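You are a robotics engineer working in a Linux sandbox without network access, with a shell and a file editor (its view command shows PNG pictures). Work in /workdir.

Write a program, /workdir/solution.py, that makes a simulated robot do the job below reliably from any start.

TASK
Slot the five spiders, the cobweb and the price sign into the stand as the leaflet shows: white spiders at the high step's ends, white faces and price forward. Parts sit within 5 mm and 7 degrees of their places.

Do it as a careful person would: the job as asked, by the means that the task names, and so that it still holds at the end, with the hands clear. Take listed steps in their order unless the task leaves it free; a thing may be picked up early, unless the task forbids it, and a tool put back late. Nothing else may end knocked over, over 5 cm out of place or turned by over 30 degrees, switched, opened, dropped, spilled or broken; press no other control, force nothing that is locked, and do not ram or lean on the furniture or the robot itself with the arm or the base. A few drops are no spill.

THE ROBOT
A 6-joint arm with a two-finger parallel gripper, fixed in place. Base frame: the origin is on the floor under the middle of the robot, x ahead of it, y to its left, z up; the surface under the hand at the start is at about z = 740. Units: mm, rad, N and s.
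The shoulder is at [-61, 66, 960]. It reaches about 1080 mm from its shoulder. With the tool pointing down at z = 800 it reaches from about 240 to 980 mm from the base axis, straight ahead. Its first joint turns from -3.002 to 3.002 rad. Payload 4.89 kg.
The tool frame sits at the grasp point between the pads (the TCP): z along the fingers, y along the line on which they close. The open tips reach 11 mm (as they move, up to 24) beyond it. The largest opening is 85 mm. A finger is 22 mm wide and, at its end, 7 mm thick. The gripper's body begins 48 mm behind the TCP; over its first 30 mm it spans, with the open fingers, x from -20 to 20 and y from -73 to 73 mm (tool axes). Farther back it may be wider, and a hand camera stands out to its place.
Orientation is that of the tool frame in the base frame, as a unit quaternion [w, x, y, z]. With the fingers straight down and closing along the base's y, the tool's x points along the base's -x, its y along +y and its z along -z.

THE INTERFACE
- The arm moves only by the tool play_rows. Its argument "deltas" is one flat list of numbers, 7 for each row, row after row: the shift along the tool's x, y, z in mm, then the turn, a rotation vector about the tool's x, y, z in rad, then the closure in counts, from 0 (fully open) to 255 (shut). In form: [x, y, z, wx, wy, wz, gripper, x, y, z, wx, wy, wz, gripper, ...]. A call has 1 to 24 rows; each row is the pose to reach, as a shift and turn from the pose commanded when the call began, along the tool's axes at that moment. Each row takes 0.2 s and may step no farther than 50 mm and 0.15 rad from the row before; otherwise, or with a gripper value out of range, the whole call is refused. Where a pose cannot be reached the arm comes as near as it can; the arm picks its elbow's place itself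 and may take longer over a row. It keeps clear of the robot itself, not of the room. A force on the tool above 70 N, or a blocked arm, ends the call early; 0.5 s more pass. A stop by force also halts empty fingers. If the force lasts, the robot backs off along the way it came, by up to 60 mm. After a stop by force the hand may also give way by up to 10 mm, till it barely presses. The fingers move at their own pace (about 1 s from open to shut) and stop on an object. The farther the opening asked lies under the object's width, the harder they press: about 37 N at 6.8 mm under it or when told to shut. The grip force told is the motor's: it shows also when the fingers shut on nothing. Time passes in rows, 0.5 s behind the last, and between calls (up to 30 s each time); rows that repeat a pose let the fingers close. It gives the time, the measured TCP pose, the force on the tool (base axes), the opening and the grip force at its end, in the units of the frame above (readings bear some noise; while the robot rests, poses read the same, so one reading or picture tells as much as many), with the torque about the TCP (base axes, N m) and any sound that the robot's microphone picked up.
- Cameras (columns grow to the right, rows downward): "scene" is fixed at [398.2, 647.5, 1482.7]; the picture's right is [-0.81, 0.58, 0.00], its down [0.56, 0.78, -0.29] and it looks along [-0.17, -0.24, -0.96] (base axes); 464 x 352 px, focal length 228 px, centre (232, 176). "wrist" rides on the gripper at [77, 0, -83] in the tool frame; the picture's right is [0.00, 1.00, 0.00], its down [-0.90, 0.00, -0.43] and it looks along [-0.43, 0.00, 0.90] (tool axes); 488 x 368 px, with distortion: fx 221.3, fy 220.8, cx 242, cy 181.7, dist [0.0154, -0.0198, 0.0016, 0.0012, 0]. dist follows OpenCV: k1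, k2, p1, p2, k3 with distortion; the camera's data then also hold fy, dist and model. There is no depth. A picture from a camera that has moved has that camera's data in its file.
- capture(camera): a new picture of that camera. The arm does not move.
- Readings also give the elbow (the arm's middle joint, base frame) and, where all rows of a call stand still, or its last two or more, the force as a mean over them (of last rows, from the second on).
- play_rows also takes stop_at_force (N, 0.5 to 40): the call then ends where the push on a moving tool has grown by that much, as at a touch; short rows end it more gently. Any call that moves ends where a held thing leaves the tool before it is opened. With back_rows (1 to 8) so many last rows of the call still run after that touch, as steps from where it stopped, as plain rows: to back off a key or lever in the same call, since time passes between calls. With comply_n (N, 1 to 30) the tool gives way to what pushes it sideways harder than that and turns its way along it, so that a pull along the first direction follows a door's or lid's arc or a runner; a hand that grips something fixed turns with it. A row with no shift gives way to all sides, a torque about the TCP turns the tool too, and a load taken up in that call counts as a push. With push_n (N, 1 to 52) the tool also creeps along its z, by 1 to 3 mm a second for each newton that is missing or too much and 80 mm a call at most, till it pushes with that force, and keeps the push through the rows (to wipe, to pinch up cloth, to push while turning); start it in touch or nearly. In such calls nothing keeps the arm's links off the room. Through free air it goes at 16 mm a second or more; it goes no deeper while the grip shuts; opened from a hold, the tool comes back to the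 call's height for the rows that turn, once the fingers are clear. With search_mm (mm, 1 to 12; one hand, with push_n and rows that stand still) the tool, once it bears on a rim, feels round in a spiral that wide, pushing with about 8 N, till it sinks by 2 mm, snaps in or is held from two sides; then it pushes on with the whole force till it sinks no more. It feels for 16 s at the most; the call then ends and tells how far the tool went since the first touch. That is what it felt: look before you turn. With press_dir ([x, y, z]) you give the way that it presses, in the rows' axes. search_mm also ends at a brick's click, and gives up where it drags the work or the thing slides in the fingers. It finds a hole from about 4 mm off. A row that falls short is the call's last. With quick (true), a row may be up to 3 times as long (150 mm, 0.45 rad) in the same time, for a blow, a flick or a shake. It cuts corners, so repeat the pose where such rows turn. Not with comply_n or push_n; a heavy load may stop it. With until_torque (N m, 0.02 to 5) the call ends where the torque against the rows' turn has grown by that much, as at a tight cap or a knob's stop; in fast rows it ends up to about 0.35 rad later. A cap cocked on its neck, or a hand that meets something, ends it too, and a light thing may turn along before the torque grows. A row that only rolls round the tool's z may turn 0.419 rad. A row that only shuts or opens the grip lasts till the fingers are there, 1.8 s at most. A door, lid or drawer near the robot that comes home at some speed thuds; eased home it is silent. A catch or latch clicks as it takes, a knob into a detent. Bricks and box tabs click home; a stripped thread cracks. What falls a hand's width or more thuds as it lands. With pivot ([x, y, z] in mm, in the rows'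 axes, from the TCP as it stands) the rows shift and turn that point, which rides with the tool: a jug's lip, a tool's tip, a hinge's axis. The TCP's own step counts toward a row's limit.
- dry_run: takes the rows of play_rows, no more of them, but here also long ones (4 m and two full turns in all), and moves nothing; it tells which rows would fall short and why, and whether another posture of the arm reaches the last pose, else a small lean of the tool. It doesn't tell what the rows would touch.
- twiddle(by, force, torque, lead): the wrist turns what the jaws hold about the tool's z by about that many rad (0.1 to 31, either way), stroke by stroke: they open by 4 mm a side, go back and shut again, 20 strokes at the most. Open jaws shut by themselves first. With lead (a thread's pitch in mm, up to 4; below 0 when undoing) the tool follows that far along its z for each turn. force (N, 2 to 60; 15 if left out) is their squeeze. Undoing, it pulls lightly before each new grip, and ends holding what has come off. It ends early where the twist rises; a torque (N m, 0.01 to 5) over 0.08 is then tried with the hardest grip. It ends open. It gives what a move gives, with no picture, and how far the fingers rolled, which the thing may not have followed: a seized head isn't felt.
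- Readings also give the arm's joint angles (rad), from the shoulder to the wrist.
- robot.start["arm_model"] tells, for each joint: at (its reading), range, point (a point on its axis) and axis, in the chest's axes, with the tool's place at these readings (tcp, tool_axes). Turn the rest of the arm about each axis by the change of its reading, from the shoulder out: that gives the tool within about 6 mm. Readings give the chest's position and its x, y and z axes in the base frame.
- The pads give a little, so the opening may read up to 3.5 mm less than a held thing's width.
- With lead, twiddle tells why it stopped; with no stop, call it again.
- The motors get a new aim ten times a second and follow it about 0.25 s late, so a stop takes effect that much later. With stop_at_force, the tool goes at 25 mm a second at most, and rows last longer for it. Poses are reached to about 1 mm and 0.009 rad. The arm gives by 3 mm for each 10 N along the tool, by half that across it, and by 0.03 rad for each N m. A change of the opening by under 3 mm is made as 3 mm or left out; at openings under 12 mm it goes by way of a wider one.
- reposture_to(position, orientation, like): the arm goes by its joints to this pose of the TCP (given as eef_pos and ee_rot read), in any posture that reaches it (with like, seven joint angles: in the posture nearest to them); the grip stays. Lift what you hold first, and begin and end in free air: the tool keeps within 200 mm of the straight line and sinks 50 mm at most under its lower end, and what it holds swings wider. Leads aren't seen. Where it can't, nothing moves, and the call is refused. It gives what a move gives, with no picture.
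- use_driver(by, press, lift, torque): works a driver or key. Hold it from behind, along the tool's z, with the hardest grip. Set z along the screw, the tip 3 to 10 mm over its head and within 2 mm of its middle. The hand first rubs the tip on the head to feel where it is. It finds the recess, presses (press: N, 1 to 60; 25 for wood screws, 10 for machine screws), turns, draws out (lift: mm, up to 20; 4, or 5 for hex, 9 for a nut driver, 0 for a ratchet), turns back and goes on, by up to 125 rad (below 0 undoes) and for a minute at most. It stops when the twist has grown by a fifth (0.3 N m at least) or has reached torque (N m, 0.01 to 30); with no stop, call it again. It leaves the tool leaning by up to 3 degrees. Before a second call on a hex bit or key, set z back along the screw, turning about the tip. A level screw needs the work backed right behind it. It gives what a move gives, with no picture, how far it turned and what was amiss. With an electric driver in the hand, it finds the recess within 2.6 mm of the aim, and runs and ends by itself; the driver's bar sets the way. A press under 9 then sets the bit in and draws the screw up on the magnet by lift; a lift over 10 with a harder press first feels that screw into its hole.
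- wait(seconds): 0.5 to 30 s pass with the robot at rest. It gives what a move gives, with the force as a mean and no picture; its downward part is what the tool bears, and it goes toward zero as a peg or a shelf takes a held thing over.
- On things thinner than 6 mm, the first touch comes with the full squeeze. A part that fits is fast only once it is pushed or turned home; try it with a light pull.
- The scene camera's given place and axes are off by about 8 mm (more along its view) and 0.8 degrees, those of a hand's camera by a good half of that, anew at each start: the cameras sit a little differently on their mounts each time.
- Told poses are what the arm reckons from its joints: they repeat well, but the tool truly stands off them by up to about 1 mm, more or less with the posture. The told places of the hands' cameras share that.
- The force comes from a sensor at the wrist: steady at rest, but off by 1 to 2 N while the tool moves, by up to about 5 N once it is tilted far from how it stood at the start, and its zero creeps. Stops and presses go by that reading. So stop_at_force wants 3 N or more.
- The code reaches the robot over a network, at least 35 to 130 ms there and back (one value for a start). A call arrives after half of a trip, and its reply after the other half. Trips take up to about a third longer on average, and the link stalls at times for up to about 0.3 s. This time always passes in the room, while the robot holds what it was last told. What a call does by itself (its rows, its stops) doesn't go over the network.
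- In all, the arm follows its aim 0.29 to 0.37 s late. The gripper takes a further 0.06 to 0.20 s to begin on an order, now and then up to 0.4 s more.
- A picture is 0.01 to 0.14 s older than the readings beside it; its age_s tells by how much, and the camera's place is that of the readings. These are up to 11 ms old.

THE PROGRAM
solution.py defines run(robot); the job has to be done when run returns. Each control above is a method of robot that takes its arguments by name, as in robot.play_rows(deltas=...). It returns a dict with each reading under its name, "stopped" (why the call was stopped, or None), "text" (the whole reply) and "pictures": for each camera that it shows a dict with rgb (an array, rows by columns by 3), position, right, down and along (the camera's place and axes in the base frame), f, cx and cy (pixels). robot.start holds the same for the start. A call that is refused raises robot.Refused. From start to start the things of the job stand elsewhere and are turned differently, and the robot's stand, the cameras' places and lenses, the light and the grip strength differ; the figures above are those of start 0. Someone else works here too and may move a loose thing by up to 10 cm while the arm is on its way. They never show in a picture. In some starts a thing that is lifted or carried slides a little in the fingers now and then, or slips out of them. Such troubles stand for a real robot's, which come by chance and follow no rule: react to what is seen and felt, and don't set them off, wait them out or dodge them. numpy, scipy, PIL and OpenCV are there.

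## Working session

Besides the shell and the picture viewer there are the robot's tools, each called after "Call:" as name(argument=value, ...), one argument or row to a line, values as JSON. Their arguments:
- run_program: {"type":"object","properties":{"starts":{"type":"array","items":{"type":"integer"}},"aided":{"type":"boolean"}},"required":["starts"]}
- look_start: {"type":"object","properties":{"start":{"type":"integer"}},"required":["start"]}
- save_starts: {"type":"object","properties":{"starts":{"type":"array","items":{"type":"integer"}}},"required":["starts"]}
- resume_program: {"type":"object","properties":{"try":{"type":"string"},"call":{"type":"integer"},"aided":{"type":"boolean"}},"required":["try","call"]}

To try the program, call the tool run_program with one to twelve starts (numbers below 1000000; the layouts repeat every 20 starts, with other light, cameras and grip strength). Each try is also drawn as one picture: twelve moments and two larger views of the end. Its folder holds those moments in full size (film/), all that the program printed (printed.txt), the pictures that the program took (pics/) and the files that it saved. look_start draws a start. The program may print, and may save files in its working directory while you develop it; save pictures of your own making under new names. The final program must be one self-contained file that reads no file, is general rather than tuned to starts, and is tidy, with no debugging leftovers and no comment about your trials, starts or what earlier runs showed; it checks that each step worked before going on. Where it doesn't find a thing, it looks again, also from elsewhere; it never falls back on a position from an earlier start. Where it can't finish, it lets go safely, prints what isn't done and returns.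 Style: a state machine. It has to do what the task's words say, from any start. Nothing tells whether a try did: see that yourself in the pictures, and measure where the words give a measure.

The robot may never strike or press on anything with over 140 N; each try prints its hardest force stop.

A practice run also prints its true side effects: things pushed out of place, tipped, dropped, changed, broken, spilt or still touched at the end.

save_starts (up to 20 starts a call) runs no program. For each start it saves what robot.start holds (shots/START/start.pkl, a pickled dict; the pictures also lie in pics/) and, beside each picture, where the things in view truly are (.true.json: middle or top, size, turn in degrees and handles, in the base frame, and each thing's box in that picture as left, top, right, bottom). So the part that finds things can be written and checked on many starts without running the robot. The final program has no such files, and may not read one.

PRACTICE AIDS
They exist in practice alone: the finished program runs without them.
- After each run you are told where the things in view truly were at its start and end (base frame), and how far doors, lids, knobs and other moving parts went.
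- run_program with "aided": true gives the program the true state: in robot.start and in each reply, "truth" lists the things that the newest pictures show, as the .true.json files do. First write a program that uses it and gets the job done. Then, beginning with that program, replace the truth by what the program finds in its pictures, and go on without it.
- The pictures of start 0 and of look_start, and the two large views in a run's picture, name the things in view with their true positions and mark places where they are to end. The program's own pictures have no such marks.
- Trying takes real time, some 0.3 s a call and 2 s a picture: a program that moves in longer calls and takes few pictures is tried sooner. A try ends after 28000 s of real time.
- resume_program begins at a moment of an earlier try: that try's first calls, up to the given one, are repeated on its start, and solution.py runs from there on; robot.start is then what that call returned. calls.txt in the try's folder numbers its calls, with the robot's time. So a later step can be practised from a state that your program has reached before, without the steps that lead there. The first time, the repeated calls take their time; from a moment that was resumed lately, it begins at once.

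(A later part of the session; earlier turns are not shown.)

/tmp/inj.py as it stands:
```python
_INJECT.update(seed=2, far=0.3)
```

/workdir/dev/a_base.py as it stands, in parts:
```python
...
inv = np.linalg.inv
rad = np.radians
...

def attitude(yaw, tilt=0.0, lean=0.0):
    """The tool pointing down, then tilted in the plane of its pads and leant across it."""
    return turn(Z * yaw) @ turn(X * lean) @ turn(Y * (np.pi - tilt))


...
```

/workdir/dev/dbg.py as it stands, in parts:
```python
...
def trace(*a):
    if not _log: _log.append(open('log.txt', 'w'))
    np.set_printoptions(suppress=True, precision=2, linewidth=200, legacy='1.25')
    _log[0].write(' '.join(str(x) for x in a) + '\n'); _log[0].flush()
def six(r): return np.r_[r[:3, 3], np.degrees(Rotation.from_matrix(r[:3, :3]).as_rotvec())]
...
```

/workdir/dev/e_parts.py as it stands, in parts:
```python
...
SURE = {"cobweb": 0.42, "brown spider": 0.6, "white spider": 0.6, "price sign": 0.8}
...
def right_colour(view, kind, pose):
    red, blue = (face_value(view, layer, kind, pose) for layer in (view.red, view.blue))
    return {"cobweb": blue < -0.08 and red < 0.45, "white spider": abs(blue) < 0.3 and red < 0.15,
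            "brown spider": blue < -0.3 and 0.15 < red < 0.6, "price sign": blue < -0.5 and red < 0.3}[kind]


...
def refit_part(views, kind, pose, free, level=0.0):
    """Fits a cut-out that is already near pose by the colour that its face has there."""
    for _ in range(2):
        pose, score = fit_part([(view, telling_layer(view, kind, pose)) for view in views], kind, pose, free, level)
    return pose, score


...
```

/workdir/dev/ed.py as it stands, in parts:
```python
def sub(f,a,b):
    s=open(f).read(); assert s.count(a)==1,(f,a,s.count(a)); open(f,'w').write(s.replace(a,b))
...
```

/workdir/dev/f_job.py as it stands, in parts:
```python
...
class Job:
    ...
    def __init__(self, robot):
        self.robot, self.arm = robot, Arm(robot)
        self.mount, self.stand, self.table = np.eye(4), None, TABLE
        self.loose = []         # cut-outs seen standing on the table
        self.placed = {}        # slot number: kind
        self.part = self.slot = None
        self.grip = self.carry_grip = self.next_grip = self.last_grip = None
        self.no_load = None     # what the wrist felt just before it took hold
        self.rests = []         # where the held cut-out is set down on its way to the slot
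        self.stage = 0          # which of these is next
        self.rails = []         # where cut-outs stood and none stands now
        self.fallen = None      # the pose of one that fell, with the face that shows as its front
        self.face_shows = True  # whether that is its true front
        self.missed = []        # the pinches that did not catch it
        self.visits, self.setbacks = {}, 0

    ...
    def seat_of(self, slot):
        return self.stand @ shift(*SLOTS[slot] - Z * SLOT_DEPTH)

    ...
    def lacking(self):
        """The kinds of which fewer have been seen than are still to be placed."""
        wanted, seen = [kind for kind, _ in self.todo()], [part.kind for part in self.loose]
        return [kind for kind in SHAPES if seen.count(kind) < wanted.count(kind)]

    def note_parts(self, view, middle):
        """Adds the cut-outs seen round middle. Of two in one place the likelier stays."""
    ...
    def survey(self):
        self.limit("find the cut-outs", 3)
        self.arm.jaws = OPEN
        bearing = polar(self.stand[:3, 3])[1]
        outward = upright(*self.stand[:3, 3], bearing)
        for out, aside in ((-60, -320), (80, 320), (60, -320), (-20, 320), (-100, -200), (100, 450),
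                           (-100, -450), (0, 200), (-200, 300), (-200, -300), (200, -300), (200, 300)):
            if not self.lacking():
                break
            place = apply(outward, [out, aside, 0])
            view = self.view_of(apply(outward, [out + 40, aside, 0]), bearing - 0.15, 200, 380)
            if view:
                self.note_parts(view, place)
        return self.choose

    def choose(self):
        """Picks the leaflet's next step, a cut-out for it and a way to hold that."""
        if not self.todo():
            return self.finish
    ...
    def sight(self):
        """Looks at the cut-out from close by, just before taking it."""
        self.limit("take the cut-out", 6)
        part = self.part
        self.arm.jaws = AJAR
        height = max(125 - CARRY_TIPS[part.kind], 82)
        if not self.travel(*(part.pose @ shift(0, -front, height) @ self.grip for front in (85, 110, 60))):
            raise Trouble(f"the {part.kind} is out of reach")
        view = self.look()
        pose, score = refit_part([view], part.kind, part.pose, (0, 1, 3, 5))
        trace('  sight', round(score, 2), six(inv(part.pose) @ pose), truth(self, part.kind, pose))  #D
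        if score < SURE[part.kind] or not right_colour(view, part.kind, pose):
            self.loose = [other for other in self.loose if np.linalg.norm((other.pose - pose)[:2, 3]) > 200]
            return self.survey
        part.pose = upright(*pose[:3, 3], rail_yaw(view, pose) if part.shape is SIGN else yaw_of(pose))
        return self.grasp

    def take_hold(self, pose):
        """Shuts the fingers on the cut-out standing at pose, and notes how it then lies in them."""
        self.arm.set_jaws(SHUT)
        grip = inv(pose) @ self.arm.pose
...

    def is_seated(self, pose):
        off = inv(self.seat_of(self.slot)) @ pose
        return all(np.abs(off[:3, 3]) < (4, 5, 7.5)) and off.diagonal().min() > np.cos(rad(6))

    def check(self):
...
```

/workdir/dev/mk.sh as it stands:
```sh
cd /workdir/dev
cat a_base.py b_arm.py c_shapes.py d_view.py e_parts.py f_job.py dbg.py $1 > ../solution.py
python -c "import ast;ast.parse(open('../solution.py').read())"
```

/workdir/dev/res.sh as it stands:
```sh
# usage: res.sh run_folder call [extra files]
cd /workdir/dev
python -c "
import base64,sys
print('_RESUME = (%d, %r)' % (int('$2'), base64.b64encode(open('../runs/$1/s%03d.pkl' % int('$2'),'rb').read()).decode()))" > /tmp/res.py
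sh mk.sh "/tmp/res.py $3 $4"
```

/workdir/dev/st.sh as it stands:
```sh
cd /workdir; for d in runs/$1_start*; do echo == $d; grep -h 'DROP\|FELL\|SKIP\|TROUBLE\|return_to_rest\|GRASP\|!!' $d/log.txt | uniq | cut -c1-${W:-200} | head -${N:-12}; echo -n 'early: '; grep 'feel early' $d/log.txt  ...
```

```bash
cd /workdir && N=8 W=150 sh dev/st.sh 035; grep -n -A40 DROP runs/035_start34/log.txt | cut -c1-260 | head -80; ls runs/035_start34 | head -100 | tr '\n' ' '
```

```text
== runs/035_start20
early: -0 -0 -0 -0 0 0 0 -0 -0 -0 0 0 -0 
 pull: 0.0 -0.6 0.4 -1.6 -1.0 0.1 -0.8 picks 7 pecks 10 placed 7 checks 7 noroute 0
== runs/035_start23
early: -0 -0 -0 0 0 -0 -0 0 -0 0 -0 -0 -0 0 -0 0 0 
 pull: -0.5 -0.8 -0.4 -0.4 -0.1 0.1 -0.3 picks 7 pecks 11 placed 7 checks 7 noroute 0
== runs/035_start24
early: -0 0 0 -0 -0 12 -0 -0 0 46 0 0 0 -0 
 pull: -1.0 -0.3 -0.6 -1.2 -1.3 -0.9 -0.7 picks 7 pecks 7 placed 7 checks 7 noroute 0
== runs/035_start26
early: 0 0 0 -0 -0 0 0 -0 0 0 -0 -0 
 pull: 0.2 -0.4 -1.6 -0.2 -0.9 -1.1 -1.7 picks 7 pecks 7 placed 7 checks 7 noroute 0
== runs/035_start28
DROP brown spider carry 196.6 moved [ -0.18  -0.08 112.5 ]
early: 0 20 0 -0 0 12 0 -0 6 -0 -0 -0 -0 4 0 0 
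 pull: -0.6 -1.7 -1.3 -1.6 -0.8 -1.3 -0.5 -0.9 picks 8 pecks 9 placed 7 checks 7 noroute 0
== runs/035_start29
early: 0 0 -0 0 -0 0 -0 -0 0 -0 -0 -0 
 pull: -0.8 -0.2 -1.3 -0.9 -0.8 -1.1 -1.1 picks 7 pecks 9 placed 7 checks 7 noroute 3
== runs/035_start30
early: -0 0 0 0 0 0 0 0 -0 0 -0 0 
 pull: -0.6 -0.6 -1.0 -1.3 -1.3 -0.4 -0.9 picks 7 pecks 8 placed 7 checks 7 noroute 0
== runs/035_start32
early: -0 0 -0 0 -0 0 0 0 -0 0 -0 0 
 pull: 0.0 -0.5 -1.4 -1.0 -1.2 -1.6 -1.4 picks 7 pecks 8 placed 7 checks 7 noroute 0
== runs/035_start34
DROP white spider carry 319.7 moved [ 66.19  -2.8  149.  ]
TROUBLE survey too many tries to find the cut-outs
early: -0 7 -0 0 -0 -0 
 pull: -1.4 -1.0 -1.2 -1.0 picks 4 pecks 9 placed 3 checks 3 noroute 0
== runs/035_start35
early: -0 0 0 -0 -0 -0 -0 -0 5 0 -0 0 -0 
 pull: -1.2 -1.2 -1.6 -1.3 -1.4 -1.1 -0.8 picks 7 pecks 8 placed 7 checks 7 noroute 0
== runs/035_start38
DROP white spider carry 299.2 moved [-0.03 -0.14 97.7 ]
early: 0 0 -0 0 0 -0 9 0 0 0 -0 7 0 -0 0 -0 
 pull: -0.7 -1.2 -0.8 -1.1 -1.3 -1.3 -1.1 -1.1 picks 8 pecks 12 placed 7 checks 7 noroute 0
== runs/035_start39
early: 0 0 -0 -0 0 -0 -0 0 0 0 0 -0 
 pull: -0.4 -0.6 -0.9 -0.6 0.1 0.0 -0.9 picks 7 pecks 11 placed 7 checks 7 noroute 0
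114:DROP white spider carry 319.7 moved [ 66.19  -2.8  149.  ]
115-> search 3 t 319.7 call 199
116-  [v025]
117-  parts [('pri', array([462., 149.]), -68, 0.89), ('whi', array([205., 674.]), -46, 0.62), ('bro', array([108., 619.]), -55, 0.69), ('bro', array([632., 208.]), -70, 0.66)]
118-> choose 3 t 325.9 call 203
119-  chose white spider [204.58 674.09] [137.6   1.7  64. ] [ 0.  0. 24.] [-0. -0.  0.] roll [ 1.96 -0.28 -0.28]
120-> sight 3 t 325.9 call 206
121-  [v026]
122-  sight 0.38 [-2.03  5.    0.06  6.07 -0.01  0.46] T [  3.7  22.6 -46.4] yaw 2.2 tilt 19 h 43.0
123-> survey 3 t 335.6 call 210
124-  [v027]
125-  parts [('pri', array([462., 149.]), -68, 0.89), ('bro', array([632., 208.]), -70, 0.7)]
126-  [v028]
127-  parts [('whi', array([208., 673.]), -46, 0.71), ('pri', array([462., 149.]), -68, 0.89), ('bro', array([632., 208.]), -70, 0.7), ('bro', array([108., 619.]), -55, 0.62)]
128-> choose 3 t 352.9 call 219
129-  chose white spider [208.12 672.64] [137.6   1.7  64. ] [ 0.  0. 24.] [-0. -0.  0.] roll [ 1.96 -0.28 -0.28]
130-> sight 3 t 352.9 call 222
131-  [v029]
132-  sight 0.39 [-5.15  3.32  0.06  5.56  0.01  0.42] T [  3.2  22.7 -46.2] yaw 2.4 tilt 19 h 43.0
133-> survey 3 t 364.1 call 226
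134-  [v030]
135-  parts [('pri', array([463., 149.]), -69, 0.89), ('bro', array([632., 208.]), -70, 0.7)]
136-  [v031]
137-  parts [('whi', array([208., 673.]), -46, 0.71), ('pri', array([463., 149.]), -69, 0.89), ('bro', array([632., 208.]), -70, 0.7), ('bro', array([108., 619.]), -55, 0.62)]
138-> choose 3 t 384.7 call 235
139-  chose white spider [208.24 672.65] [137.6   1.7  64. ] [ 0.  0. 24.] [-0. -0.  0.] roll [ 1.96 -0.28 -0.28]
140-> sight 3 t 384.7 call 238
141-  [v032]
142-  sight 0.39 [-5.24  3.45  0.07  5.74  0.    0.69] T [  3.3  22.5 -46.2] yaw 2.2 tilt 19 h 43.0
143-> survey 3 t 396.6 call 242
144-  [v033]
145-  parts [('pri', array([463., 149.]), -69, 0.89), ('bro', array([632., 208.]), -70, 0.7)]
146-  [v034]
147-  parts [('whi', array([208., 673.]), -46, 0.72), ('pri', array([463., 149.]), -69, 0.89), ('bro', array([632., 208.]), -70, 0.7), ('bro', array([108., 619.]), -55, 0.63)]
148-> choose 3 t 415.1 call 251
149-  chose white spider [207.79 672.61] [137.6   1.7  64. ] [ 0.  0. 24.] [-0. -0.  0.] roll [ 1.96 -0.28 -0.28]
150-> sight 3 t 415.1 call 254
151-  [v035]
152-  sight 0.39 [-4.56  3.93  0.05  5.35  0.    0.67] T [  2.9  22.3 -46.1] yaw 2.2 tilt 19 h 43.0
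153-> survey 3 t 424.7 call 258
154-TROUBLE survey too many tries to find the cut-outs
calls.txt film film.png log.txt pics printed.txt s000.pkl s005.pkl s026.pkl s034.pkl s037.pkl s041.pkl s045.pkl s047.pkl s053.pkl s057.pkl s063.pkl s065.pkl s069.pkl s072.pkl s076.pkl s081.pkl s083.pkl s089.pkl s093.pkl s097.pkl s100.pkl s104.pkl s109.pkl s112.pkl s120.pkl s122.pkl s126.pkl s129.pkl s133.pkl s138.pkl s140.pkl s147.pkl s151.pkl s177.pkl s179.pkl s183.pkl s186.pkl s190.pkl s195.pkl s197.pkl s199.pkl s203.pkl s206.pkl s210.pkl s219.pkl s222.pkl s226.pkl s235.pkl s238.pkl s242.pkl s251.pkl s254.pkl s258.pkl s259.pkl s268.pkl s271.pkl s275.pkl s284.pkl s287.pkl s291.pkl s300.pkl s303.pkl s307.pkl s308.pkl s317.pkl s320.pkl s324.pkl s333.pkl s336.pkl s340.pkl s349.pkl s352.pkl s356.pkl s357.pkl s366.pkl s369.pkl s373.pkl s382.pkl s385.pkl s389.pkl s398.pkl s401.pkl s405.pkl solution.py v001.pkl v002.pkl v003.pkl v004.pkl v005.pkl v006.pkl v007.pkl v008.pkl v009.pkl v010.pkl 
```

```bash
cd /workdir && ls runs/035_start34/pics | sed -n 40,70p | tr '\n' ' '; cat tmp/show.py dev/load.py dev/t_fall.py dev/t_route.py
```

```text
131_wrist.png 136_wrist.json 136_wrist.png 152_wrist.json 152_wrist.png 160_wrist.json 160_wrist.png 175_wrist.json 175_wrist.png 180_wrist.json 180_wrist.png 215_wrist.json 215_wrist.png 222_wrist.json 222_wrist.png 237_wrist.json 237_wrist.png 244_wrist.json 244_wrist.png 250_wrist.json 250_wrist.png 254_wrist.json 254_wrist.png 262_wrist.json 262_wrist.png 267_wrist.json 267_wrist.png 272_wrist.json 272_wrist.png 279_wrist.json 279_wrist.png import sys,pickle,cv2,numpy as np
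def load(f): return pickle.load(open(f,'rb'))
def mont(files,out,scale=2,cols=2):
    ims=[]
    for f in files:
        im=load(f)['pic']['rgb'][:,:,::-1] if f.endswith('pkl') else cv2.imread(f)
        im=cv2.resize(im,None,fx=scale,fy=scale,interpolation=cv2.INTER_CUBIC); cv2.putText(im,f.split('/')[-1],(5,20),0,0.6,(0,255,255),1); ims.append(im)
    H=max(i.shape[0] for i in ims); W=max(i.shape[1] for i in ims)
    ims=[cv2.copyMakeBorder(i,0,H-i.shape[0],0,W-i.shape[1],0) for i in ims]
    while len(ims)%cols: ims.append(np.zeros_like(ims[0]))
    cv2.imwrite(out,np.vstack([np.hstack(ims[i:i+cols]) for i in range(0,len(ims),cols)]))
if __name__=='__main__': mont(sys.argv[4:],sys.argv[1],float(sys.argv[2]),int(sys.argv[3]))
import pickle,time,sys,json,glob
exec(''.join(open(f).read() for f in ['a_base.py','b_arm.py','c_shapes.py','d_view.py','e_parts.py','f_job.py']))
trace=print
np.set_printoptions(suppress=True,precision=2,linewidth=200)
L=lambda s,n: pickle.load(open(f'../runs/009_start{s}/{n}.pkl','rb'))
KIND={'brown display spider':'brown spider','white display spider':'white spider','cobweb cutout':'cobweb','price sign':'price sign'}
def tpose(t,z=753): return upright(*t['centre'][:2], z, rad(t['yaw']))
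def six(r): return np.r_[r[:3, 3], np.degrees(Rotation.from_matrix(r[:3, :3]).as_rotvec())]
def rect(v,P,xr=(-75,75),zr=(-5,110),res=0.25,y=-1.5):
    xs,zs=np.meshgrid(np.arange(*xr,res),np.arange(zr[1],zr[0],-res))
    uv=v.project(apply(P,np.stack([xs,0*xs+y,zs],-1))).astype(np.float32)
    return cv2.remap(np.clip(v.rgb-8,0,255).astype(np.uint8),uv[...,0],uv[...,1],cv2.INTER_CUBIC)
def overlay(im,shape,xr=(-75,75),zr=(-5,110),res=0.25):
    im=np.ascontiguousarray(im); cs,_=cv2.findContours(shape.mask,cv2.RETR_LIST,cv2.CHAIN_APPROX_NONE)
    for c in cs:
        p=c[:,0]/4+[shape.LEFT,shape.BOTTOM]; q=np.column_stack([(p[:,0]-xr[0])/res,(zr[1]-p[:,1])/res])
        cv2.polylines(im,[np.int32(np.round(q))],True,(0,255,255),1)
    return im
exec(open('load.py').read())
log=[]; trace=lambda *a: log.append(a)
cases=pickle.load(open('fallen.pkl','rb'))
for i in [int(a) for a in sys.argv[1:]] or range(len(cases)):
    fs,kind,t=cases[i]; D=[pickle.load(open(f,'rb')) for f in fs]; log.clear()
    V=[View(d['pic'],d['mount']) for d in D]
    others=[p for k,p in D[0]['loose']]+[D[0]['stand']@shift(*SLOTS[s]-Z*SLOT_DEPTH) for s in D[0]['placed']]
    t0=time.time(); s,p=find_fallen(V,kind,np.r_[t['centre'][0]+45,t['centre'][1]-30,740.5],160,others)
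    print(i,kind,t['tilt'],'score %.2f'%s,'err',(apply(p,Z*SHAPES[kind].height/2)-t['centre']).round(1),'tilt %.0f'%np.degrees(np.arccos(-p[2,1])),'%.0fs'%(time.time()-t0),[(round(float(l[1]),2),round(float(l[2]),2)) for l in log][-2:],len(log),flush=True)
exec(open('load.py').read())
import types
def job_at(run, call, pose=None):
    d, name, jaws = pickle.load(open(f'../runs/{run}/s{call:03d}.pkl','rb'))
    made={}
    def live(v):
        if isinstance(v, tuple) and len(v) == 3 and isinstance(v[0], str) and v[0] == 'PART':
            if v[1] not in made:
                made[v[1]] = Part(v[2]['kind'], v[2]['pose']); made[v[1]].__dict__.update(v[2])
            return made[v[1]]
        if isinstance(v, list): return [live(x) for x in v]
        return v
    job=Job(types.SimpleNamespace(start={}))
    job.__dict__.update({k: live(v) for k, v in d.items()})
    job.arm.jaws=jaws; job.arm.can_follow=lambda p: True
    if pose is not None: put(job,pose)
    return job
def put(job,pose,gap=2.9):
    x,y,z,w=Rotation.from_matrix(pose[:3,:3]).as_quat()
    job.arm.reading=dict(eef_pos=pose[:3,3],ee_rot=[w,x,y,z],finger_gap=gap)
if __name__=='__main__':
    j=job_at('032_start28',94); put(j,shift(z=14)@j.part.pose@j.grip)
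    goal=j.stand@shift(-95,-21.3,185)@j.grip
    known,beyond=j.obstacles(); boxes=j.boxes()
    def cleared(pose):
        pose = shift(z=max(0, TABLE + CLUTTER - lowest(pose, boxes))) @ pose
        while clearance(pose, boxes, known) < 20:
            pose = shift(z=10) @ pose
        return pose
    f,l=cleared(j.arm.pose),cleared(goal); print(f[:3,3],l[:3,3],wrist_roll(f),wrist_roll(l))
    for bow in (0,70,-70,-150):
        for hump in (0,40,80,130):
            sw=[within_reach(p) for p in line(f,l,40,bow,hump)]
            c=[clearance(p,boxes,known) for p in sw]
            print(bow,hump,np.round(c).astype(int))
```

```bash
cd /workdir/runs/035_start34 && python ../../tmp/show.py /tmp/a.png 1.5 2 v025.pkl v026.pkl v028.pkl v023.pkl
```

```text
(no output)
```

View /tmp/a.png

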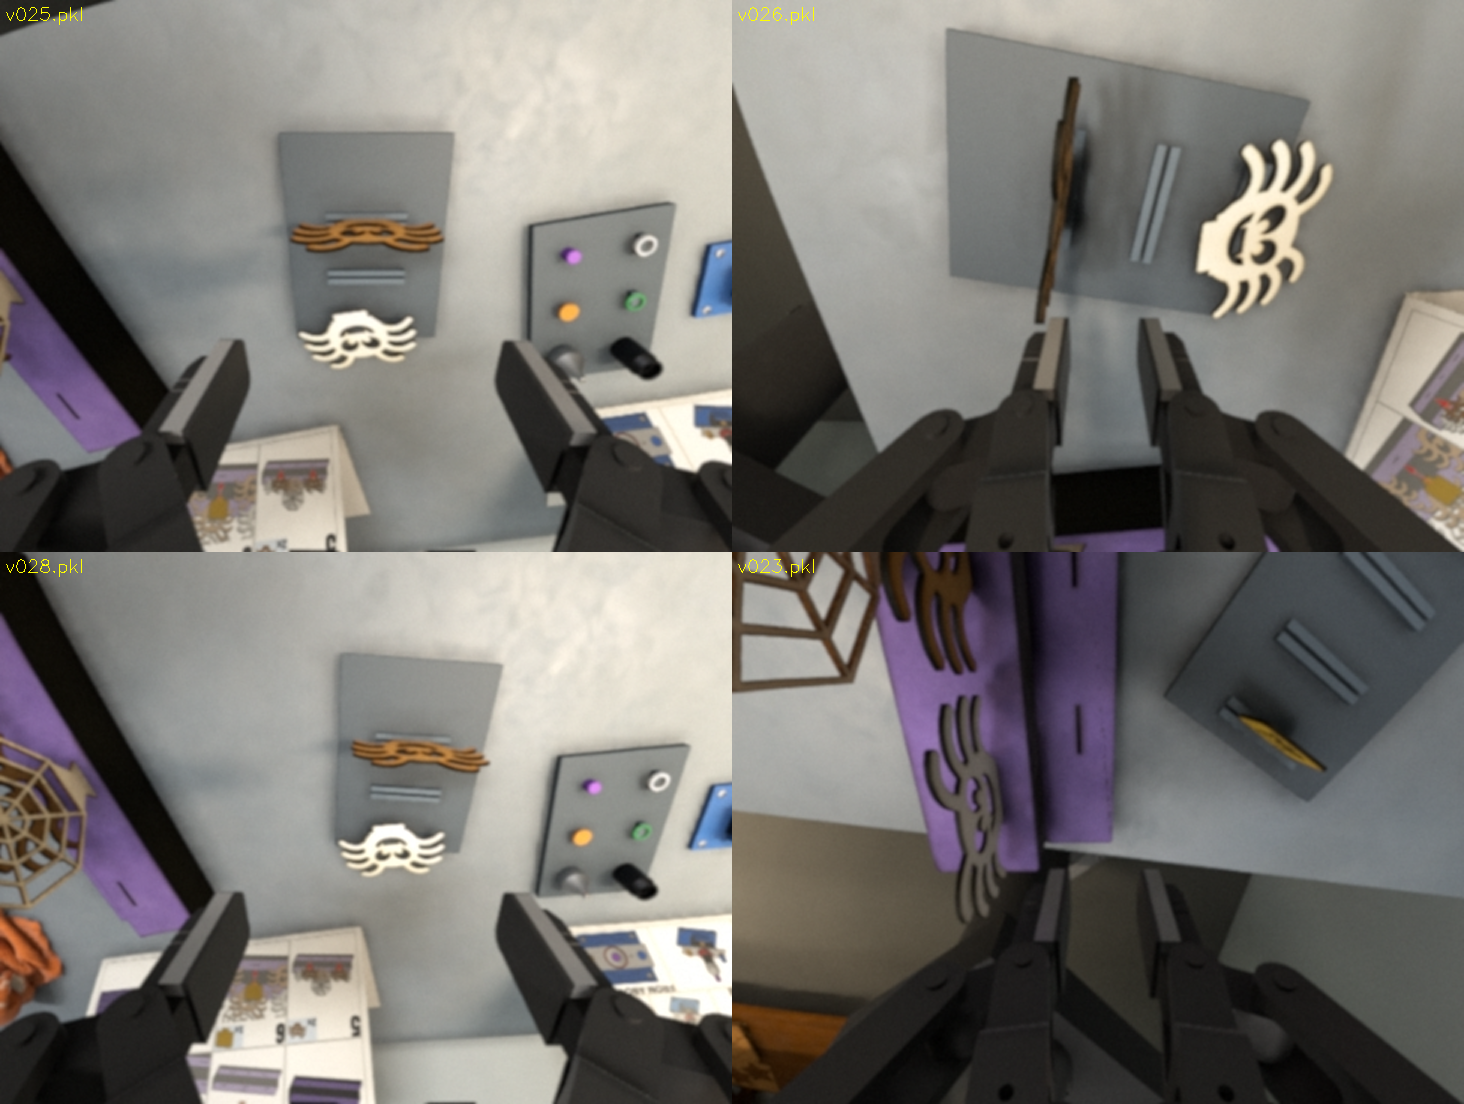

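```bash
cd /workdir/dev && cat ed.py && python - <<'E'
from ed import *
sub(J,'''        if view:
            self.note_parts(view, home)
            if kind not in self.lacking():
                return self.choose
''','''        if view:
            pose, score = refit_part([view], kind, self.part.pose, (0, 1, 3, 5))
            trace('  home', round(score, 2), six(inv(self.part.pose) @ pose))  #D
            if score > SURE[kind] and is_near(pose, self.part.pose, (10, 4, 4)):
                self.loose.append(self.part)
                return self.choose
''')
sub(J,'''    def is_seated(self, pose):
        off = inv(self.seat_of(self.slot)) @ pose
        return all(np.abs(off[:3, 3]) < (4, 5, 7.5)) and off.diagonal().min() > np.cos(rad(6))
''','''    def is_seated(self, pose):
        return is_near(pose, self.seat_of(self.slot), (4, 5, 7.5))
''')
sub('a_base.py','''def attitude(''','''def is_near(pose, place, margins):
    off = inv(place) @ pose
    return all(np.abs(off[:3, 3]) < margins) and off.diagonal().min() > np.cos(rad(6))


def attitude(''')
sub(J,'''        if score < SURE[part.kind] or not right_colour(view, part.kind, pose):
            self.loose = [other for other in self.loose if np.linalg.norm((other.pose - pose)[:2, 3]) > 200]
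            return self.survey
''','''        if score < SURE[part.kind] or not right_colour(view, part.kind, pose):
            if any(is_near(part.pose, doubted, 15) for doubted in self.doubted):     # it may lie or lean there
                self.loose.remove(part)
                self.fallen = part.pose
                return self.search
            self.doubted.append(part.pose)
            self.loose = [other for other in self.loose if np.linalg.norm((other.pose - pose)[:2, 3]) > 200]
            return self.survey
''')
sub(J,'''        self.fallen = None      # the pose''','''        self.doubted = []       # where one seemed to stand from afar, but not from close by
        self.fallen = None      # the pose''')
E
sh res.sh 035_start34 199
```

```text
def sub(f,a,b):
    s=open(f).read(); assert s.count(a)==1,(f,a,s.count(a)); open(f,'w').write(s.replace(a,b))
def cut(f,a,b,new):
    s=open(f).read(); assert s.count(a)==1,(f,a,s.count(a)); i=s.index(a); j=s.index(b,i); open(f,'w').write(s[:i]+new+s[j:])
J='f_job.py'
```

Call:
resume_program(
  try="035_start34",
  call=199,
  aided=true,
)

```text
start 34: the program ran to its end; ended at 754 s after 253 calls; force stops 0; side effects: none; picture: runs/036_start34/film.png
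truly, at the start (base frame, mm): stepped display stand middle [378.0, 347.0, 772.0], turned 53.0 degrees; brown display spider middle [107.0, 618.0, 803.0], turned -55.0 degrees; brown display spider middle [518.0, 168.0, 803.0], turned -70.0 degrees; brown display spider middle [631.0, 208.0, 803.0], turned -70.0 degrees; white display spider middle [156.0, 653.0, 803.0], turned -55.0 degrees; white display spider middle [574.0, 188.0, 803.0], turned -70.0 degrees; cobweb cutout middle [203.0, 686.0, 836.0], turned -55.0 degrees; spider and cobweb board middle [132.0, 636.0, 751.0], turned -55.0 degrees; dust cap middle [18.0, 810.0, 760.0], turned -45.0 degrees
truly, at the end (base frame, mm): stepped display stand middle [378.0, 347.0, 772.0], turned 53.0 degrees; brown display spider middle [475.0, 406.0, 799.0], turned 53.0 degrees; brown display spider middle [367.0, 355.0, 844.0], turned 53.0 degrees; brown display spider middle [349.0, 237.0, 799.0], turned 53.0 degrees; white display spider middle [449.0, 466.0, 844.0], turned 53.0 degrees; white display spider middle [284.0, 245.0, 844.0], turned 53.0 degrees; cobweb cutout middle [335.0, 379.0, 877.0], turned 53.0 degrees; price sign middle [412.0, 321.0, 778.0], turned 53.0 degrees; spider and price board middle [550.0, 179.0, 751.0], turned -70.0 degrees; orange t-shirt middle [784.0, 345.0, 772.0], its own corners (two of the hem, then the upper outer ends) [[731.0, 285.0, 741.0], [776.0, 343.0, 741.0], [888.0, 310.0, 741.0], [691.0, 360.0, 741.0]], the middle of its top edge [859.0, 388.0, 745.0], 21% lying open; spider leaflet middle [582.0, 684.0, 873.0], turned -41.0 degrees
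stand_up: it slipped out of the fingers
All seven cut-outs are in their slots.
```

```bash
cd /workdir && grep -v 'cand\|\[v0' runs/036_start34/log.txt | sed 's/array//g' | cut -c1-210 | head -70
```

```text
> search 3 t 319.7 call 199
  home 0.36 [14.46 -3.19  0.02 -2.29  0.01 -1.51]
  FELL 0.95 (([225.32, 691.74, 759.76]), ([ 18.59, 108.11])) [([225.0, 692.0, 759.0], -43.0, 19)] from [156.94 652.67 753.44]
> size_up 3 t 347.6 call 216
  close 0.95 [ 0.   -0.28 -0.07 -0.21  0.04  0.07] tilt [ 18.8  108.32] middle [225.32 691.69 759.88]
> take_by_faces 3 t 377.9 call 229
> pinch 3 t 377.9 call 229
  rooms [-37. -65.  -6. -88.  23.  -8.  19.  17.  15.  25.  -2.]
  holders [(22, True), (-16, False), (-16, False), (-16, False), (-16, False), (-16, False), (-16, False), (-16, False), (-16, False)]
  down False [-0.25  0.55  0.44  0.13 -0.34  0.07] [90. 60.  0.] [-0.2 -0.3  0.3]
  pinched 66.9 34.4 [-0.7 -0.7 -0.9]
> stand_up 3 t 400.9 call 242
  holders [(22, True), (-16, False), (-16, False), (-16, False), (-16, False), (-16, False), (-16, False), (-16, False), (-16, False)]
DROP white spider stand_up 404.8 moved [ 40.19   6.4  113.86]
> search 3 t 404.8 call 246
  FELL 0.95 (([236.86, 661.5 , 762.35]), ([ 19.07, 105.62])) [([236.0, 662.0, 762.0], -88.0, 19)] from [156.94 652.67 753.44]
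> size_up 3 t 428.3 call 259
  close 0.95 [ 0.06 -0.1   0.04  0.03 -0.02  0.2 ] tilt [ 18.93 105.6 ] middle [236.94 661.48 762.47]
> take_by_faces 3 t 462.5 call 272
> pinch 3 t 462.5 call 272
  rooms [10.  5. 10. -3. 10. -2. 32. 37. 21. 10. 10.]
  holders [(22, True), (0, False), (6, False), (0, False), (0, False), (10, False), (-3, False), (-5, False), (17, False)]
  down False [-0.06  0.33  0.02  0.17 -0.28  0.19] [90. 45.  0.] [-1.6 -0.6 -1.6]
  pinched 66.9 35.0 [-1.9 -0.5 -2.3]
> stand_up 3 t 486.9 call 285
  holders [(22, True), (0, False), (6, False), (0, False), (0, False), (10, False), (-2, False), (-4, False), (16, False)]
  in hand True 0.58 [-0.28  0.    0.79  0.   -1.25 -0.  ] T [ 1.3  0.7 -0.9] yaw -0.0 tilt 89 h 100.0 66.9
  touched 0.7492688204876785
  peck [ 0. -0.] [0.13 0.17 0.08] [-0.02 -0.14  0.5 ]
  peck [ 0.  -1.4] [ 0.37 -1.6  -0.15] [ 0.76 -0.18  1.3 ]
  peck [0. 2.] [-0.39  2.54 -1.2 ] [-0.36 -0.02  0.7 ]
  push [ -0.92   2.2  -10.12] [ 0.12 -0.16  1.1 ]
> check 3 t 533.4 call 311
  seated 3 0.84 [-1.02 -0.    4.61 -0.32 -0.8  -0.  ] True T [-0.3  2.3 -0.1] yaw -0.2 tilt 90 h 99.0
> choose 3 t 541.9 call 316
  chose brown spider [631.76 207.87] [-105.  -59.   19.] [27.  0. 56.] [-0. -0.  0.] roll [ 1.35 -0.61 -0.57]
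> sight 4 t 541.9 call 319
  sight 0.92 [-0.66  0.99  0.   -0.03  0.   -0.4 ] T [-0.7 -1.4  0.1] yaw 0.2 tilt 90 h 99.0
> grasp 4 t 549.9 call 323
  hold 2.8 30.0 [ 0.    0.32  0.    0.09 -0.   -0.19] [-0.08 -1.99  0.4 ]
> draw_out 4 t 560.9 call 328
  pull -1.1 -0.03
> carry 4 t 563.6 call 330
  stand [-0.71  0.52  0.    0.    0.    0.11] [4, 6]
> feel 4 t 575.5 call 336
  feel early 0.3 band 1.29 tips [-0.47  0.   23.66] T [0.  0.3 0.1] yaw 0.0 tilt 90 h 99.0
> regrip 4 t 584.0 call 340
  hold 2.8 29.8 [ 0.   -0.46  0.    0.05 -0.   -0.22] [ 0.1 -0.3 -0.2]
> feel_again 4 t 590.3 call 344
  feel early 0.1 band None tips [26.71  0.   55.96] T [-1.  -0.3  0.1] yaw -0.5 tilt 90 h 99.0
> insert 4 t 593.1 call 347
  peck [ 0. -0.] [ 0.22  0.23 -0.97] [0.46 0.22 0.4 ]
  push [  1.38   0.6  -10.04] [0.38 0.66 1.1 ]
> release 4 t 602.0 call 353
  released F [ 0.5 -0.5  0.1]
> check 4 t 605.3 call 355
  seated 4 0.8 [-0.3   0.    0.22 -0.49 -0.03  0.  ] True T [-0.3  0.6 -0.1] yaw -0.3 tilt 90 h 99.0
> choose 4 t 608.5 call 359
  chose brown spider [108.24 618.83] [105. -59.  19.] [-27.   0.  56.] [-0. -0.  0.] roll [ 2.23 -0.39 -0.41]
> sight 5 t 608.5 call 362
  sight 0.95 [ 0.29  0.05 -0.   -0.12  0.    0.02] T [-1.1 -1.1  0.1] yaw -0.1 tilt 90 h 99.0
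> grasp 5 t 616.7 call 366
  hold 2.8 30.1 [ 0.   -0.67  0.   -0.05 -0.    0.13] [ 0.18 -0.61  0.6 ]
> draw_out 5 t 627.8 call 371
  pull -0.7 -0.03
> carry 5 t 630.6 call 373
  stand [0.34 0.51 0.   0.   0.   0.04] [6, 5]
> feel 5 t 647.8 call 380
  feel early -0.1 band 0.51 tips [ 0.21  0.   24.16] T [-0.7  0.2  0.1] yaw 0.0 tilt 90 h 99.0
> regrip 5 t 656.2 call 384
```

```bash
cd /workdir/dev && echo "_INJECT.update(seed=3, far=0.4)" > /tmp/inj.py && sh mk.sh "e_drop.py /tmp/inj.py"
```

```text
(no output)
```

Call:
run_program(
  starts=[40,41,42,43,45,47,51,53],
  aided=true,
)

```text
start 40: the program ran to its end; ended at 2566 s after 1144 calls; force stops 0; side effects: none; picture: runs/037_start40/film.png
truly, at the start (base frame, mm): stepped display stand middle [332.0, 474.0, 772.0], turned 124.0 degrees; brown display spider middle [18.0, 661.0, 803.0], turned -40.0 degrees; brown display spider middle [517.0, 192.0, 803.0], turned -54.0 degrees; brown display spider middle [614.0, 262.0, 803.0], turned -54.0 degrees; white display spider middle [56.0, 707.0, 803.0], turned -40.0 degrees; white display spider middle [565.0, 227.0, 803.0], turned -54.0 degrees; cobweb cutout middle [93.0, 751.0, 836.0], turned -40.0 degrees; price sign middle [468.0, 157.0, 782.0], turned -54.0 degrees; spider and cobweb board middle [37.0, 684.0, 751.0], turned -40.0 degrees
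truly, at the end (base frame, mm): stepped display stand middle [332.0, 474.0, 772.0], turned 124.0 degrees; brown display spider middle [321.0, 467.0, 844.0], turned 124.0 degrees; brown display spider middle [426.0, 410.0, 799.0], turned 124.0 degrees; brown display spider middle [678.0, 291.0, 750.0], turned -94.0 degrees; white display spider middle [244.0, 581.0, 844.0], turned 124.0 degrees; white display spider middle [383.0, 538.0, 758.0], turned -57.0 degrees; cobweb cutout middle [287.0, 444.0, 877.0], turned 124.0 degrees; price sign middle [381.0, 431.0, 788.0], turned -147.0 degrees; spider leaflet middle [530.0, 705.0, 873.0], turned -65.0 degrees; spider and price board middle [542.0, 210.0, 751.0], turned -54.0 degrees; orange t-shirt middle [729.0, 367.0, 767.0], its own corners (two of the hem, then the upper outer ends) [[697.0, 344.0, 741.0], [732.0, 371.0, 742.0], [850.0, 359.0, 741.0], [631.0, 365.0, 741.0]], the middle of its top edge [799.0, 436.0, 747.0], 22% lying open
carry: injected
carry: injected
carry: injected
stand_up: it slipped out of the fingers
pinch: stopped in row 17: the arm was blocked; the commanded pose is now the measured one
carry: injected
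carry: injected
carry: injected
pinch: stopped in row 17: the arm was blocked; the commanded pose is now the measured one
carry: injected
search: too many tries to find what was dropped
All seven cut-outs are in their slots.

start 41: the program ran to its end; ended at 1773 s after 1016 calls; force stops 0; side effects: none; picture: runs/037_start41/film.png
truly, at the start (base frame, mm): stepped display stand middle [389.0, 326.0, 772.0], turned 128.0 degrees; brown display spider middle [120.0, 530.0, 803.0], turned -44.0 degrees; brown display spider middle [599.0, 53.0, 803.0], turned -60.0 degrees; brown display spider middle [702.0, 114.0, 803.0], turned -60.0 degrees; white display spider middle [161.0, 573.0, 803.0], turned -44.0 degrees; white display spider middle [651.0, 84.0, 803.0], turned -60.0 degrees; cobweb cutout middle [202.0, 614.0, 836.0], turned -44.0 degrees; price sign middle [547.0, 23.0, 782.0], turned -60.0 degrees; spider and cobweb board middle [141.0, 551.0, 751.0], turned -44.0 degrees; dust cap middle [53.0, 704.0, 760.0], turned -45.0 degrees; focus lens middle [99.0, 750.0, 763.0], turned -45.0 degrees; air nozzle middle [145.0, 795.0, 775.0], turned -45.0 degrees; spacer ring middle [4.0, 753.0, 764.0], turned -45.0 degrees; lens parts board middle [74.0, 774.0, 751.0], turned -45.0 degrees; seal ring middle [50.0, 799.0, 763.0], turned -45.0 degrees; lens tube middle [95.0, 845.0, 775.0], turned -45.0 degrees
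truly, at the end (base frame, mm): stepped display stand middle [389.0, 326.0, 772.0], turned 128.0 degrees; brown display spider middle [378.0, 317.0, 844.0], turned -52.0 degrees; brown display spider middle [358.0, 434.0, 799.0], turned -52.0 degrees; brown display spider middle [487.0, 269.0, 799.0], turned 128.0 degrees; white display spider middle [293.0, 425.0, 844.0], turned 128.0 degrees; white display spider middle [464.0, 209.0, 844.0], turned 128.0 degrees; cobweb cutout middle [336.0, 283.0, 881.0], turned -52.0 degrees; price sign middle [491.0, 232.0, 786.0], turned 146.0 degrees; spider and price board middle [627.0, 70.0, 751.0], turned -59.0 degrees; orange t-shirt middle [819.0, 239.0, 772.0], its own corners (two of the hem, then the upper outer ends) [[767.0, 179.0, 741.0], [812.0, 236.0, 741.0], [924.0, 204.0, 741.0], [726.0, 254.0, 741.0]], the middle of its top edge [894.0, 282.0, 745.0], 21% lying open; spider leaflet middle [647.0, 552.0, 873.0], turned -55.0 degrees
carry: injected
carry: injected
carry: injected
carry: injected
carry: injected
carry: injected
carry: injected
pinch: the hand cannot get at the fallen price sign
All seven cut-outs are in their slots.

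start 42: the program ran to its end; ended at 1686 s after 553 calls; force stops 0; side effects: none; picture: runs/037_start42/film.png
truly, at the start (base frame, mm): stepped display stand middle [395.0, 618.0, 772.0], turned -34.0 degrees; brown display spider middle [116.0, 786.0, 803.0], turned -42.0 degrees; brown display spider middle [605.0, 314.0, 803.0], turned -45.0 degrees; brown display spider middle [690.0, 399.0, 803.0], turned -45.0 degrees; white display spider middle [156.0, 831.0, 803.0], turned -42.0 degrees; white display spider middle [647.0, 357.0, 803.0], turned -45.0 degrees; cobweb cutout middle [194.0, 874.0, 836.0], turned -42.0 degrees; price sign middle [563.0, 272.0, 782.0], turned -45.0 degrees; spider and price board middle [626.0, 336.0, 751.0], turned -45.0 degrees
truly, at the end (base frame, mm): stepped display stand middle [395.0, 618.0, 772.0], turned -34.0 degrees; brown display spider middle [116.0, 786.0, 803.0], turned -42.0 degrees; white display spider middle [156.0, 831.0, 803.0], turned -42.0 degrees; cobweb cutout middle [426.0, 836.0, 803.0], turned 151.0 degrees; spider and cobweb board middle [136.0, 809.0, 751.0], turned -42.0 degrees; dust cap middle [53.0, 986.0, 760.0], turned -45.0 degrees; focus lens middle [99.0, 1032.0, 763.0], turned -45.0 degrees; air nozzle middle [145.0, 1078.0, 775.0], turned -45.0 degrees; spacer ring middle [4.0, 1036.0, 764.0], turned -45.0 degrees; lens parts board middle [74.0, 1057.0, 751.0], turned -45.0 degrees; seal ring middle [50.0, 1082.0, 763.0], turned -45.0 degrees; lens tube middle [95.0, 1128.0, 775.0], turned -45.0 degrees
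carry: injected
search: the dropped cobweb was not found
survey: too many tries to find the cut-outs
survey: too many tries to find the cut-outs
survey: too many tries to find the cut-outs
Not done: no cobweb is in slot 1.
Not done: no brown spider is in slot 2.
Not done: no white spider is in slot 3.
Not done: no white spider is in slot 4.
Not done: no brown spider is in slot 5.
Not done: no brown spider is in slot 6.
Not done: no price sign is in slot 7.

start 43: the program ran to its end; ended at 1733 s after 962 calls; force stops 0; side effects: none; picture: runs/037_start43/film.png
truly, at the start (base frame, mm): stepped display stand middle [335.0, 406.0, 772.0], turned 42.0 degrees; brown display spider middle [22.0, 604.0, 803.0], turned -41.0 degrees; brown display spider middle [526.0, 149.0, 803.0], turned -42.0 degrees; brown display spider middle [606.0, 239.0, 803.0], turned -42.0 degrees; white display spider middle [61.0, 649.0, 803.0], turned -41.0 degrees; white display spider middle [566.0, 194.0, 803.0], turned -42.0 degrees; cobweb cutout middle [99.0, 693.0, 836.0], turned -41.0 degrees; price sign middle [486.0, 105.0, 782.0], turned -42.0 degrees; spider and price board middle [546.0, 172.0, 751.0], turned -42.0 degrees; orange t-shirt middle [784.0, 345.0, 772.0], its own corners (two of the hem, then the upper outer ends) [[731.0, 285.0, 741.0], [776.0, 343.0, 741.0], [888.0, 310.0, 741.0], [691.0, 360.0, 741.0]], the middle of its top edge [859.0, 388.0, 745.0], 21% lying open; folded orange t-shirt middle [753.0, -3.0, 771.0], turned -44.0 degrees; folded orange t-shirt middle [757.0, 7.0, 750.0], turned -46.0 degrees
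truly, at the end (base frame, mm): stepped display stand middle [335.0, 406.0, 772.0], turned 42.0 degrees; brown display spider middle [441.0, 445.0, 799.0], turned -138.0 degrees; brown display spider middle [285.0, 305.0, 799.0], turned 42.0 degrees; brown display spider middle [325.0, 417.0, 844.0], turned -138.0 degrees; white display spider middle [428.0, 509.0, 844.0], turned 42.0 degrees; white display spider middle [222.0, 325.0, 844.0], turned 42.0 degrees; cobweb cutout middle [299.0, 446.0, 877.0], turned 42.0 degrees; price sign middle [363.0, 375.0, 778.0], turned 42.0 degrees; spider and price board middle [546.0, 172.0, 751.0], turned -42.0 degrees; spider leaflet middle [598.0, 676.0, 873.0], turned -51.0 degrees; orange t-shirt middle [784.0, 345.0, 772.0], its own corners (two of the hem, then the upper outer ends) [[731.0, 285.0, 741.0], [776.0, 343.0, 741.0], [888.0, 310.0, 741.0], [691.0, 360.0, 741.0]], the middle of its top edge [859.0, 388.0, 745.0], 21% lying open
carry: injected
carry: injected
carry: injected
carry: injected
carry: injected
carry: injected
carry: injected
All seven cut-outs are in their slots.

start 45: the program ran to its end; ended at 1340 s after 735 calls; force stops 0; side effects: none; picture: runs/037_start45/film.png
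truly, at the start (base frame, mm): stepped display stand middle [331.0, 401.0, 772.0], turned -146.0 degrees; brown display spider middle [6.0, 639.0, 803.0], turned -44.0 degrees; brown display spider middle [448.0, 202.0, 803.0], turned -51.0 degrees; brown display spider middle [541.0, 278.0, 803.0], turned -51.0 degrees; white display spider middle [48.0, 682.0, 803.0], turned -44.0 degrees; white display spider middle [494.0, 240.0, 803.0], turned -51.0 degrees; cobweb cutout middle [88.0, 723.0, 836.0], turned -44.0 degrees; price sign middle [401.0, 165.0, 782.0], turned -51.0 degrees; spider and price board middle [471.0, 221.0, 751.0], turned -51.0 degrees; folded orange t-shirt middle [682.0, 67.0, 771.0], turned -44.0 degrees; folded orange t-shirt middle [686.0, 77.0, 750.0], turned -46.0 degrees; orange t-shirt middle [713.0, 415.0, 772.0], its own corners (two of the hem, then the upper outer ends) [[661.0, 356.0, 741.0], [705.0, 413.0, 741.0], [818.0, 381.0, 741.0], [620.0, 431.0, 741.0]], the middle of its top edge [788.0, 459.0, 745.0], 21% lying open
truly, at the end (base frame, mm): stepped display stand middle [331.0, 401.0, 772.0], turned -146.0 degrees; brown display spider middle [394.0, 496.0, 799.0], turned -145.0 degrees; brown display spider middle [221.0, 377.0, 799.0], turned -145.0 degrees; brown display spider middle [339.0, 390.0, 844.0], turned -146.0 degrees; white display spider middle [225.0, 312.0, 844.0], turned -146.0 degrees; white display spider middle [453.0, 468.0, 844.0], turned -145.0 degrees; cobweb cutout middle [363.0, 354.0, 877.0], turned -146.0 degrees; price sign middle [307.0, 436.0, 778.0], turned -145.0 degrees; spider and cobweb board middle [29.0, 662.0, 751.0], turned -45.0 degrees; spider leaflet middle [504.0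, 766.0, 873.0], turned -36.0 degrees; spider and price board middle [472.0, 222.0, 751.0], turned -51.0 degrees
carry: injected
carry: injected
carry: injected
carry: injected
carry: injected
carry: injected
carry: injected
All seven cut-outs are in their slots.

start 47: the program ran to its end; ended at 1526 s after 752 calls; force stops 0; side effects: none; picture: runs/037_start47/film.png
truly, at the start (base frame, mm): stepped display stand middle [410.0, 505.0, 772.0], turned 102.0 degrees; brown display spider middle [158.0, 706.0, 803.0], turned -40.0 degrees; brown display spider middle [621.0, 185.0, 803.0], turned -47.0 degrees; brown display spider middle [708.0, 267.0, 803.0], turned -47.0 degrees; white display spider middle [196.0, 752.0, 803.0], turned -40.0 degrees; white display spider middle [665.0, 226.0, 803.0], turned -47.0 degrees; cobweb cutout middle [233.0, 797.0, 836.0], turned -40.0 degrees; price sign middle [578.0, 144.0, 782.0], turned -47.0 degrees; spider and price board middle [643.0, 206.0, 751.0], turned -47.0 degrees; folded orange t-shirt middle [823.0, 67.0, 771.0], turned -44.0 degrees
truly, at the end (base frame, mm): stepped display stand middle [410.0, 505.0, 772.0], turned 102.0 degrees; brown display spider middle [397.0, 502.0, 844.0], turned 102.0 degrees; brown display spider middle [621.0, 185.0, 803.0], turned -47.0 degrees; brown display spider middle [708.0, 267.0, 803.0], turned -47.0 degrees; white display spider middle [426.0, 367.0, 844.0], turned 102.0 degrees; white display spider middle [682.0, 210.0, 805.0], turned -47.0 degrees; cobweb cutout middle [69.0, 808.0, 755.0], turned -75.0 degrees; price sign middle [578.0, 144.0, 782.0], turned -47.0 degrees; spider and price board middle [643.0, 205.0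, 751.0], turned -47.0 degrees; folded orange t-shirt middle [823.0, 67.0, 771.0], turned -44.0 degrees; folded orange t-shirt middle [828.0, 77.0, 750.0], turned -46.0 degrees; orange t-shirt middle [855.0, 415.0, 772.0], its own corners (two of the hem, then the upper outer ends) [[802.0, 356.0, 741.0], [847.0, 413.0, 741.0], [959.0, 381.0, 741.0], [762.0, 431.0, 741.0]], the middle of its top edge [930.0, 459.0, 745.0], 21% lying open
carry: injected
pinch: the hand cannot get at the fallen cobweb
carry: injected
carry: injected
search: the dropped white spider was not found
sight: too many tries to take the cut-out
sight: too many tries to take the cut-out
sight: too many tries to take the cut-out
sight: too many tries to take the cut-out
Not done: no white spider is in slot 4.
Not done: no brown spider is in slot 5.
Not done: no brown spider is in slot 6.
Not done: no price sign is in slot 7.

start 51: the program ran to its end; ended at 2744 s after 1340 calls; force stops 0; side effects: none; picture: runs/037_start51/film.png
truly, at the start (base frame, mm): stepped display stand middle [561.0, 499.0, 772.0], turned -39.0 degrees; brown display spider middle [212.0, 619.0, 803.0], turned -28.0 degrees; brown display spider middle [742.0, 184.0, 803.0], turned -39.0 degrees; brown display spider middle [818.0, 278.0, 803.0], turned -39.0 degrees; white display spider middle [240.0, 672.0, 803.0], turned -28.0 degrees; white display spider middle [780.0, 231.0, 803.0], turned -39.0 degrees; cobweb cutout middle [267.0, 723.0, 836.0], turned -28.0 degrees; price sign middle [705.0, 138.0, 782.0], turned -39.0 degrees; spider and price board middle [761.0, 208.0, 751.0], turned -39.0 degrees; folded orange t-shirt middle [930.0, 32.0, 771.0], turned -44.0 degrees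; folded orange t-shirt middle [934.0, 42.0, 750.0], turned -46.0 degrees
truly, at the end (base frame, mm): stepped display stand middle [561.0, 499.0, 772.0], turned -39.0 degrees; brown display spider middle [569.0, 510.0, 844.0], turned -39.0 degrees; brown display spider middle [452.0, 531.0, 799.0], turned 141.0 degrees; brown display spider middle [616.0, 400.0, 799.0], turned 141.0 degrees; white display spider middle [677.0, 424.0, 844.0], turned -39.0 degrees; white display spider middle [461.0, 596.0, 844.0], turned -39.0 degrees; cobweb cutout middle [495.0, 869.0, 741.0], turned 90.0 degrees; price sign middle [445.0, 323.0, 741.0], turned 41.0 degrees; folded orange t-shirt middle [930.0, 32.0, 771.0], turned -44.0 degrees; folded orange t-shirt middle [934.0, 42.0, 750.0], turned -46.0 degrees; spider and price board middle [760.0, 207.0, 751.0], turned -40.0 degrees
carry: injected
search: too many tries to find what was dropped
carry: injected
stand_up: it slipped out of the fingers
carry: injected
stand_up: it slipped out of the fingers
stand_up: it slipped out of the fingers
stand_up: it slipped out of the fingers
stand_up: it slipped out of the fingers
stand_up: too many tries to stand the cut-out up
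carry: injected
carry: injected
carry: injected
carry: injected
stand_up: it slipped out of the fingers
pinch: the hand cannot get at the fallen price sign
All seven cut-outs are in their slots.

start 53: the program ran to its end; ended at 1957 s after 968 calls; force stops 0; side effects: none; picture: runs/037_start53/film.png
truly, at the start (base frame, mm): stepped display stand middle [324.0, 506.0, 772.0], turned -40.0 degrees; brown display spider middle [60.0, 690.0, 803.0], turned -36.0 degrees; brown display spider middle [558.0, 220.0, 803.0], turned -52.0 degrees; brown display spider middle [653.0, 293.0, 803.0], turned -52.0 degrees; white display spider middle [96.0, 739.0, 803.0], turned -36.0 degrees; white display spider middle [605.0, 256.0, 803.0], turned -52.0 degrees; cobweb cutout middle [130.0, 785.0, 836.0], turned -36.0 degrees; price sign middle [510.0, 183.0, 782.0], turned -52.0 degrees; spider and cobweb board middle [78.0, 715.0, 751.0], turned -36.0 degrees
truly, at the end (base frame, mm): stepped display stand middle [324.0, 506.0, 772.0], turned -40.0 degrees; brown display spider middle [333.0, 517.0, 844.0], turned -40.0 degrees; brown display spider middle [216.0, 542.0, 799.0], turned -40.0 degrees; brown display spider middle [377.0, 406.0, 799.0], turned 140.0 degrees; white display spider middle [228.0, 606.0, 844.0], turned -40.0 degrees; white display spider middle [130.0, 709.0, 762.0], turned 112.0 degrees; cobweb cutout middle [34.0, 936.0, 767.0], turned 89.0 degrees; price sign middle [297.0, 473.0, 778.0], turned -40.0 degrees; spider and cobweb board middle [78.0, 714.0, 751.0], turned -36.0 degrees; spider leaflet middle [561.0, 702.0, 873.0], turned -36.0 degrees; spider and price board middle [577.0, 234.0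, 751.0], turned -53.0 degrees
carry: injected
pinch: the hand cannot get at the fallen cobweb
carry: injected
carry: injected
carry: injected
stand_up: it slipped out of the fingers
stand_up: it slipped out of the fingers
search: the dropped white spider was not found
carry: injected
carry: injected
pinch: it slipped out of the fingers
stand_up: it slipped out of the fingers
carry: injected
All seven cut-outs are in their slots.
```

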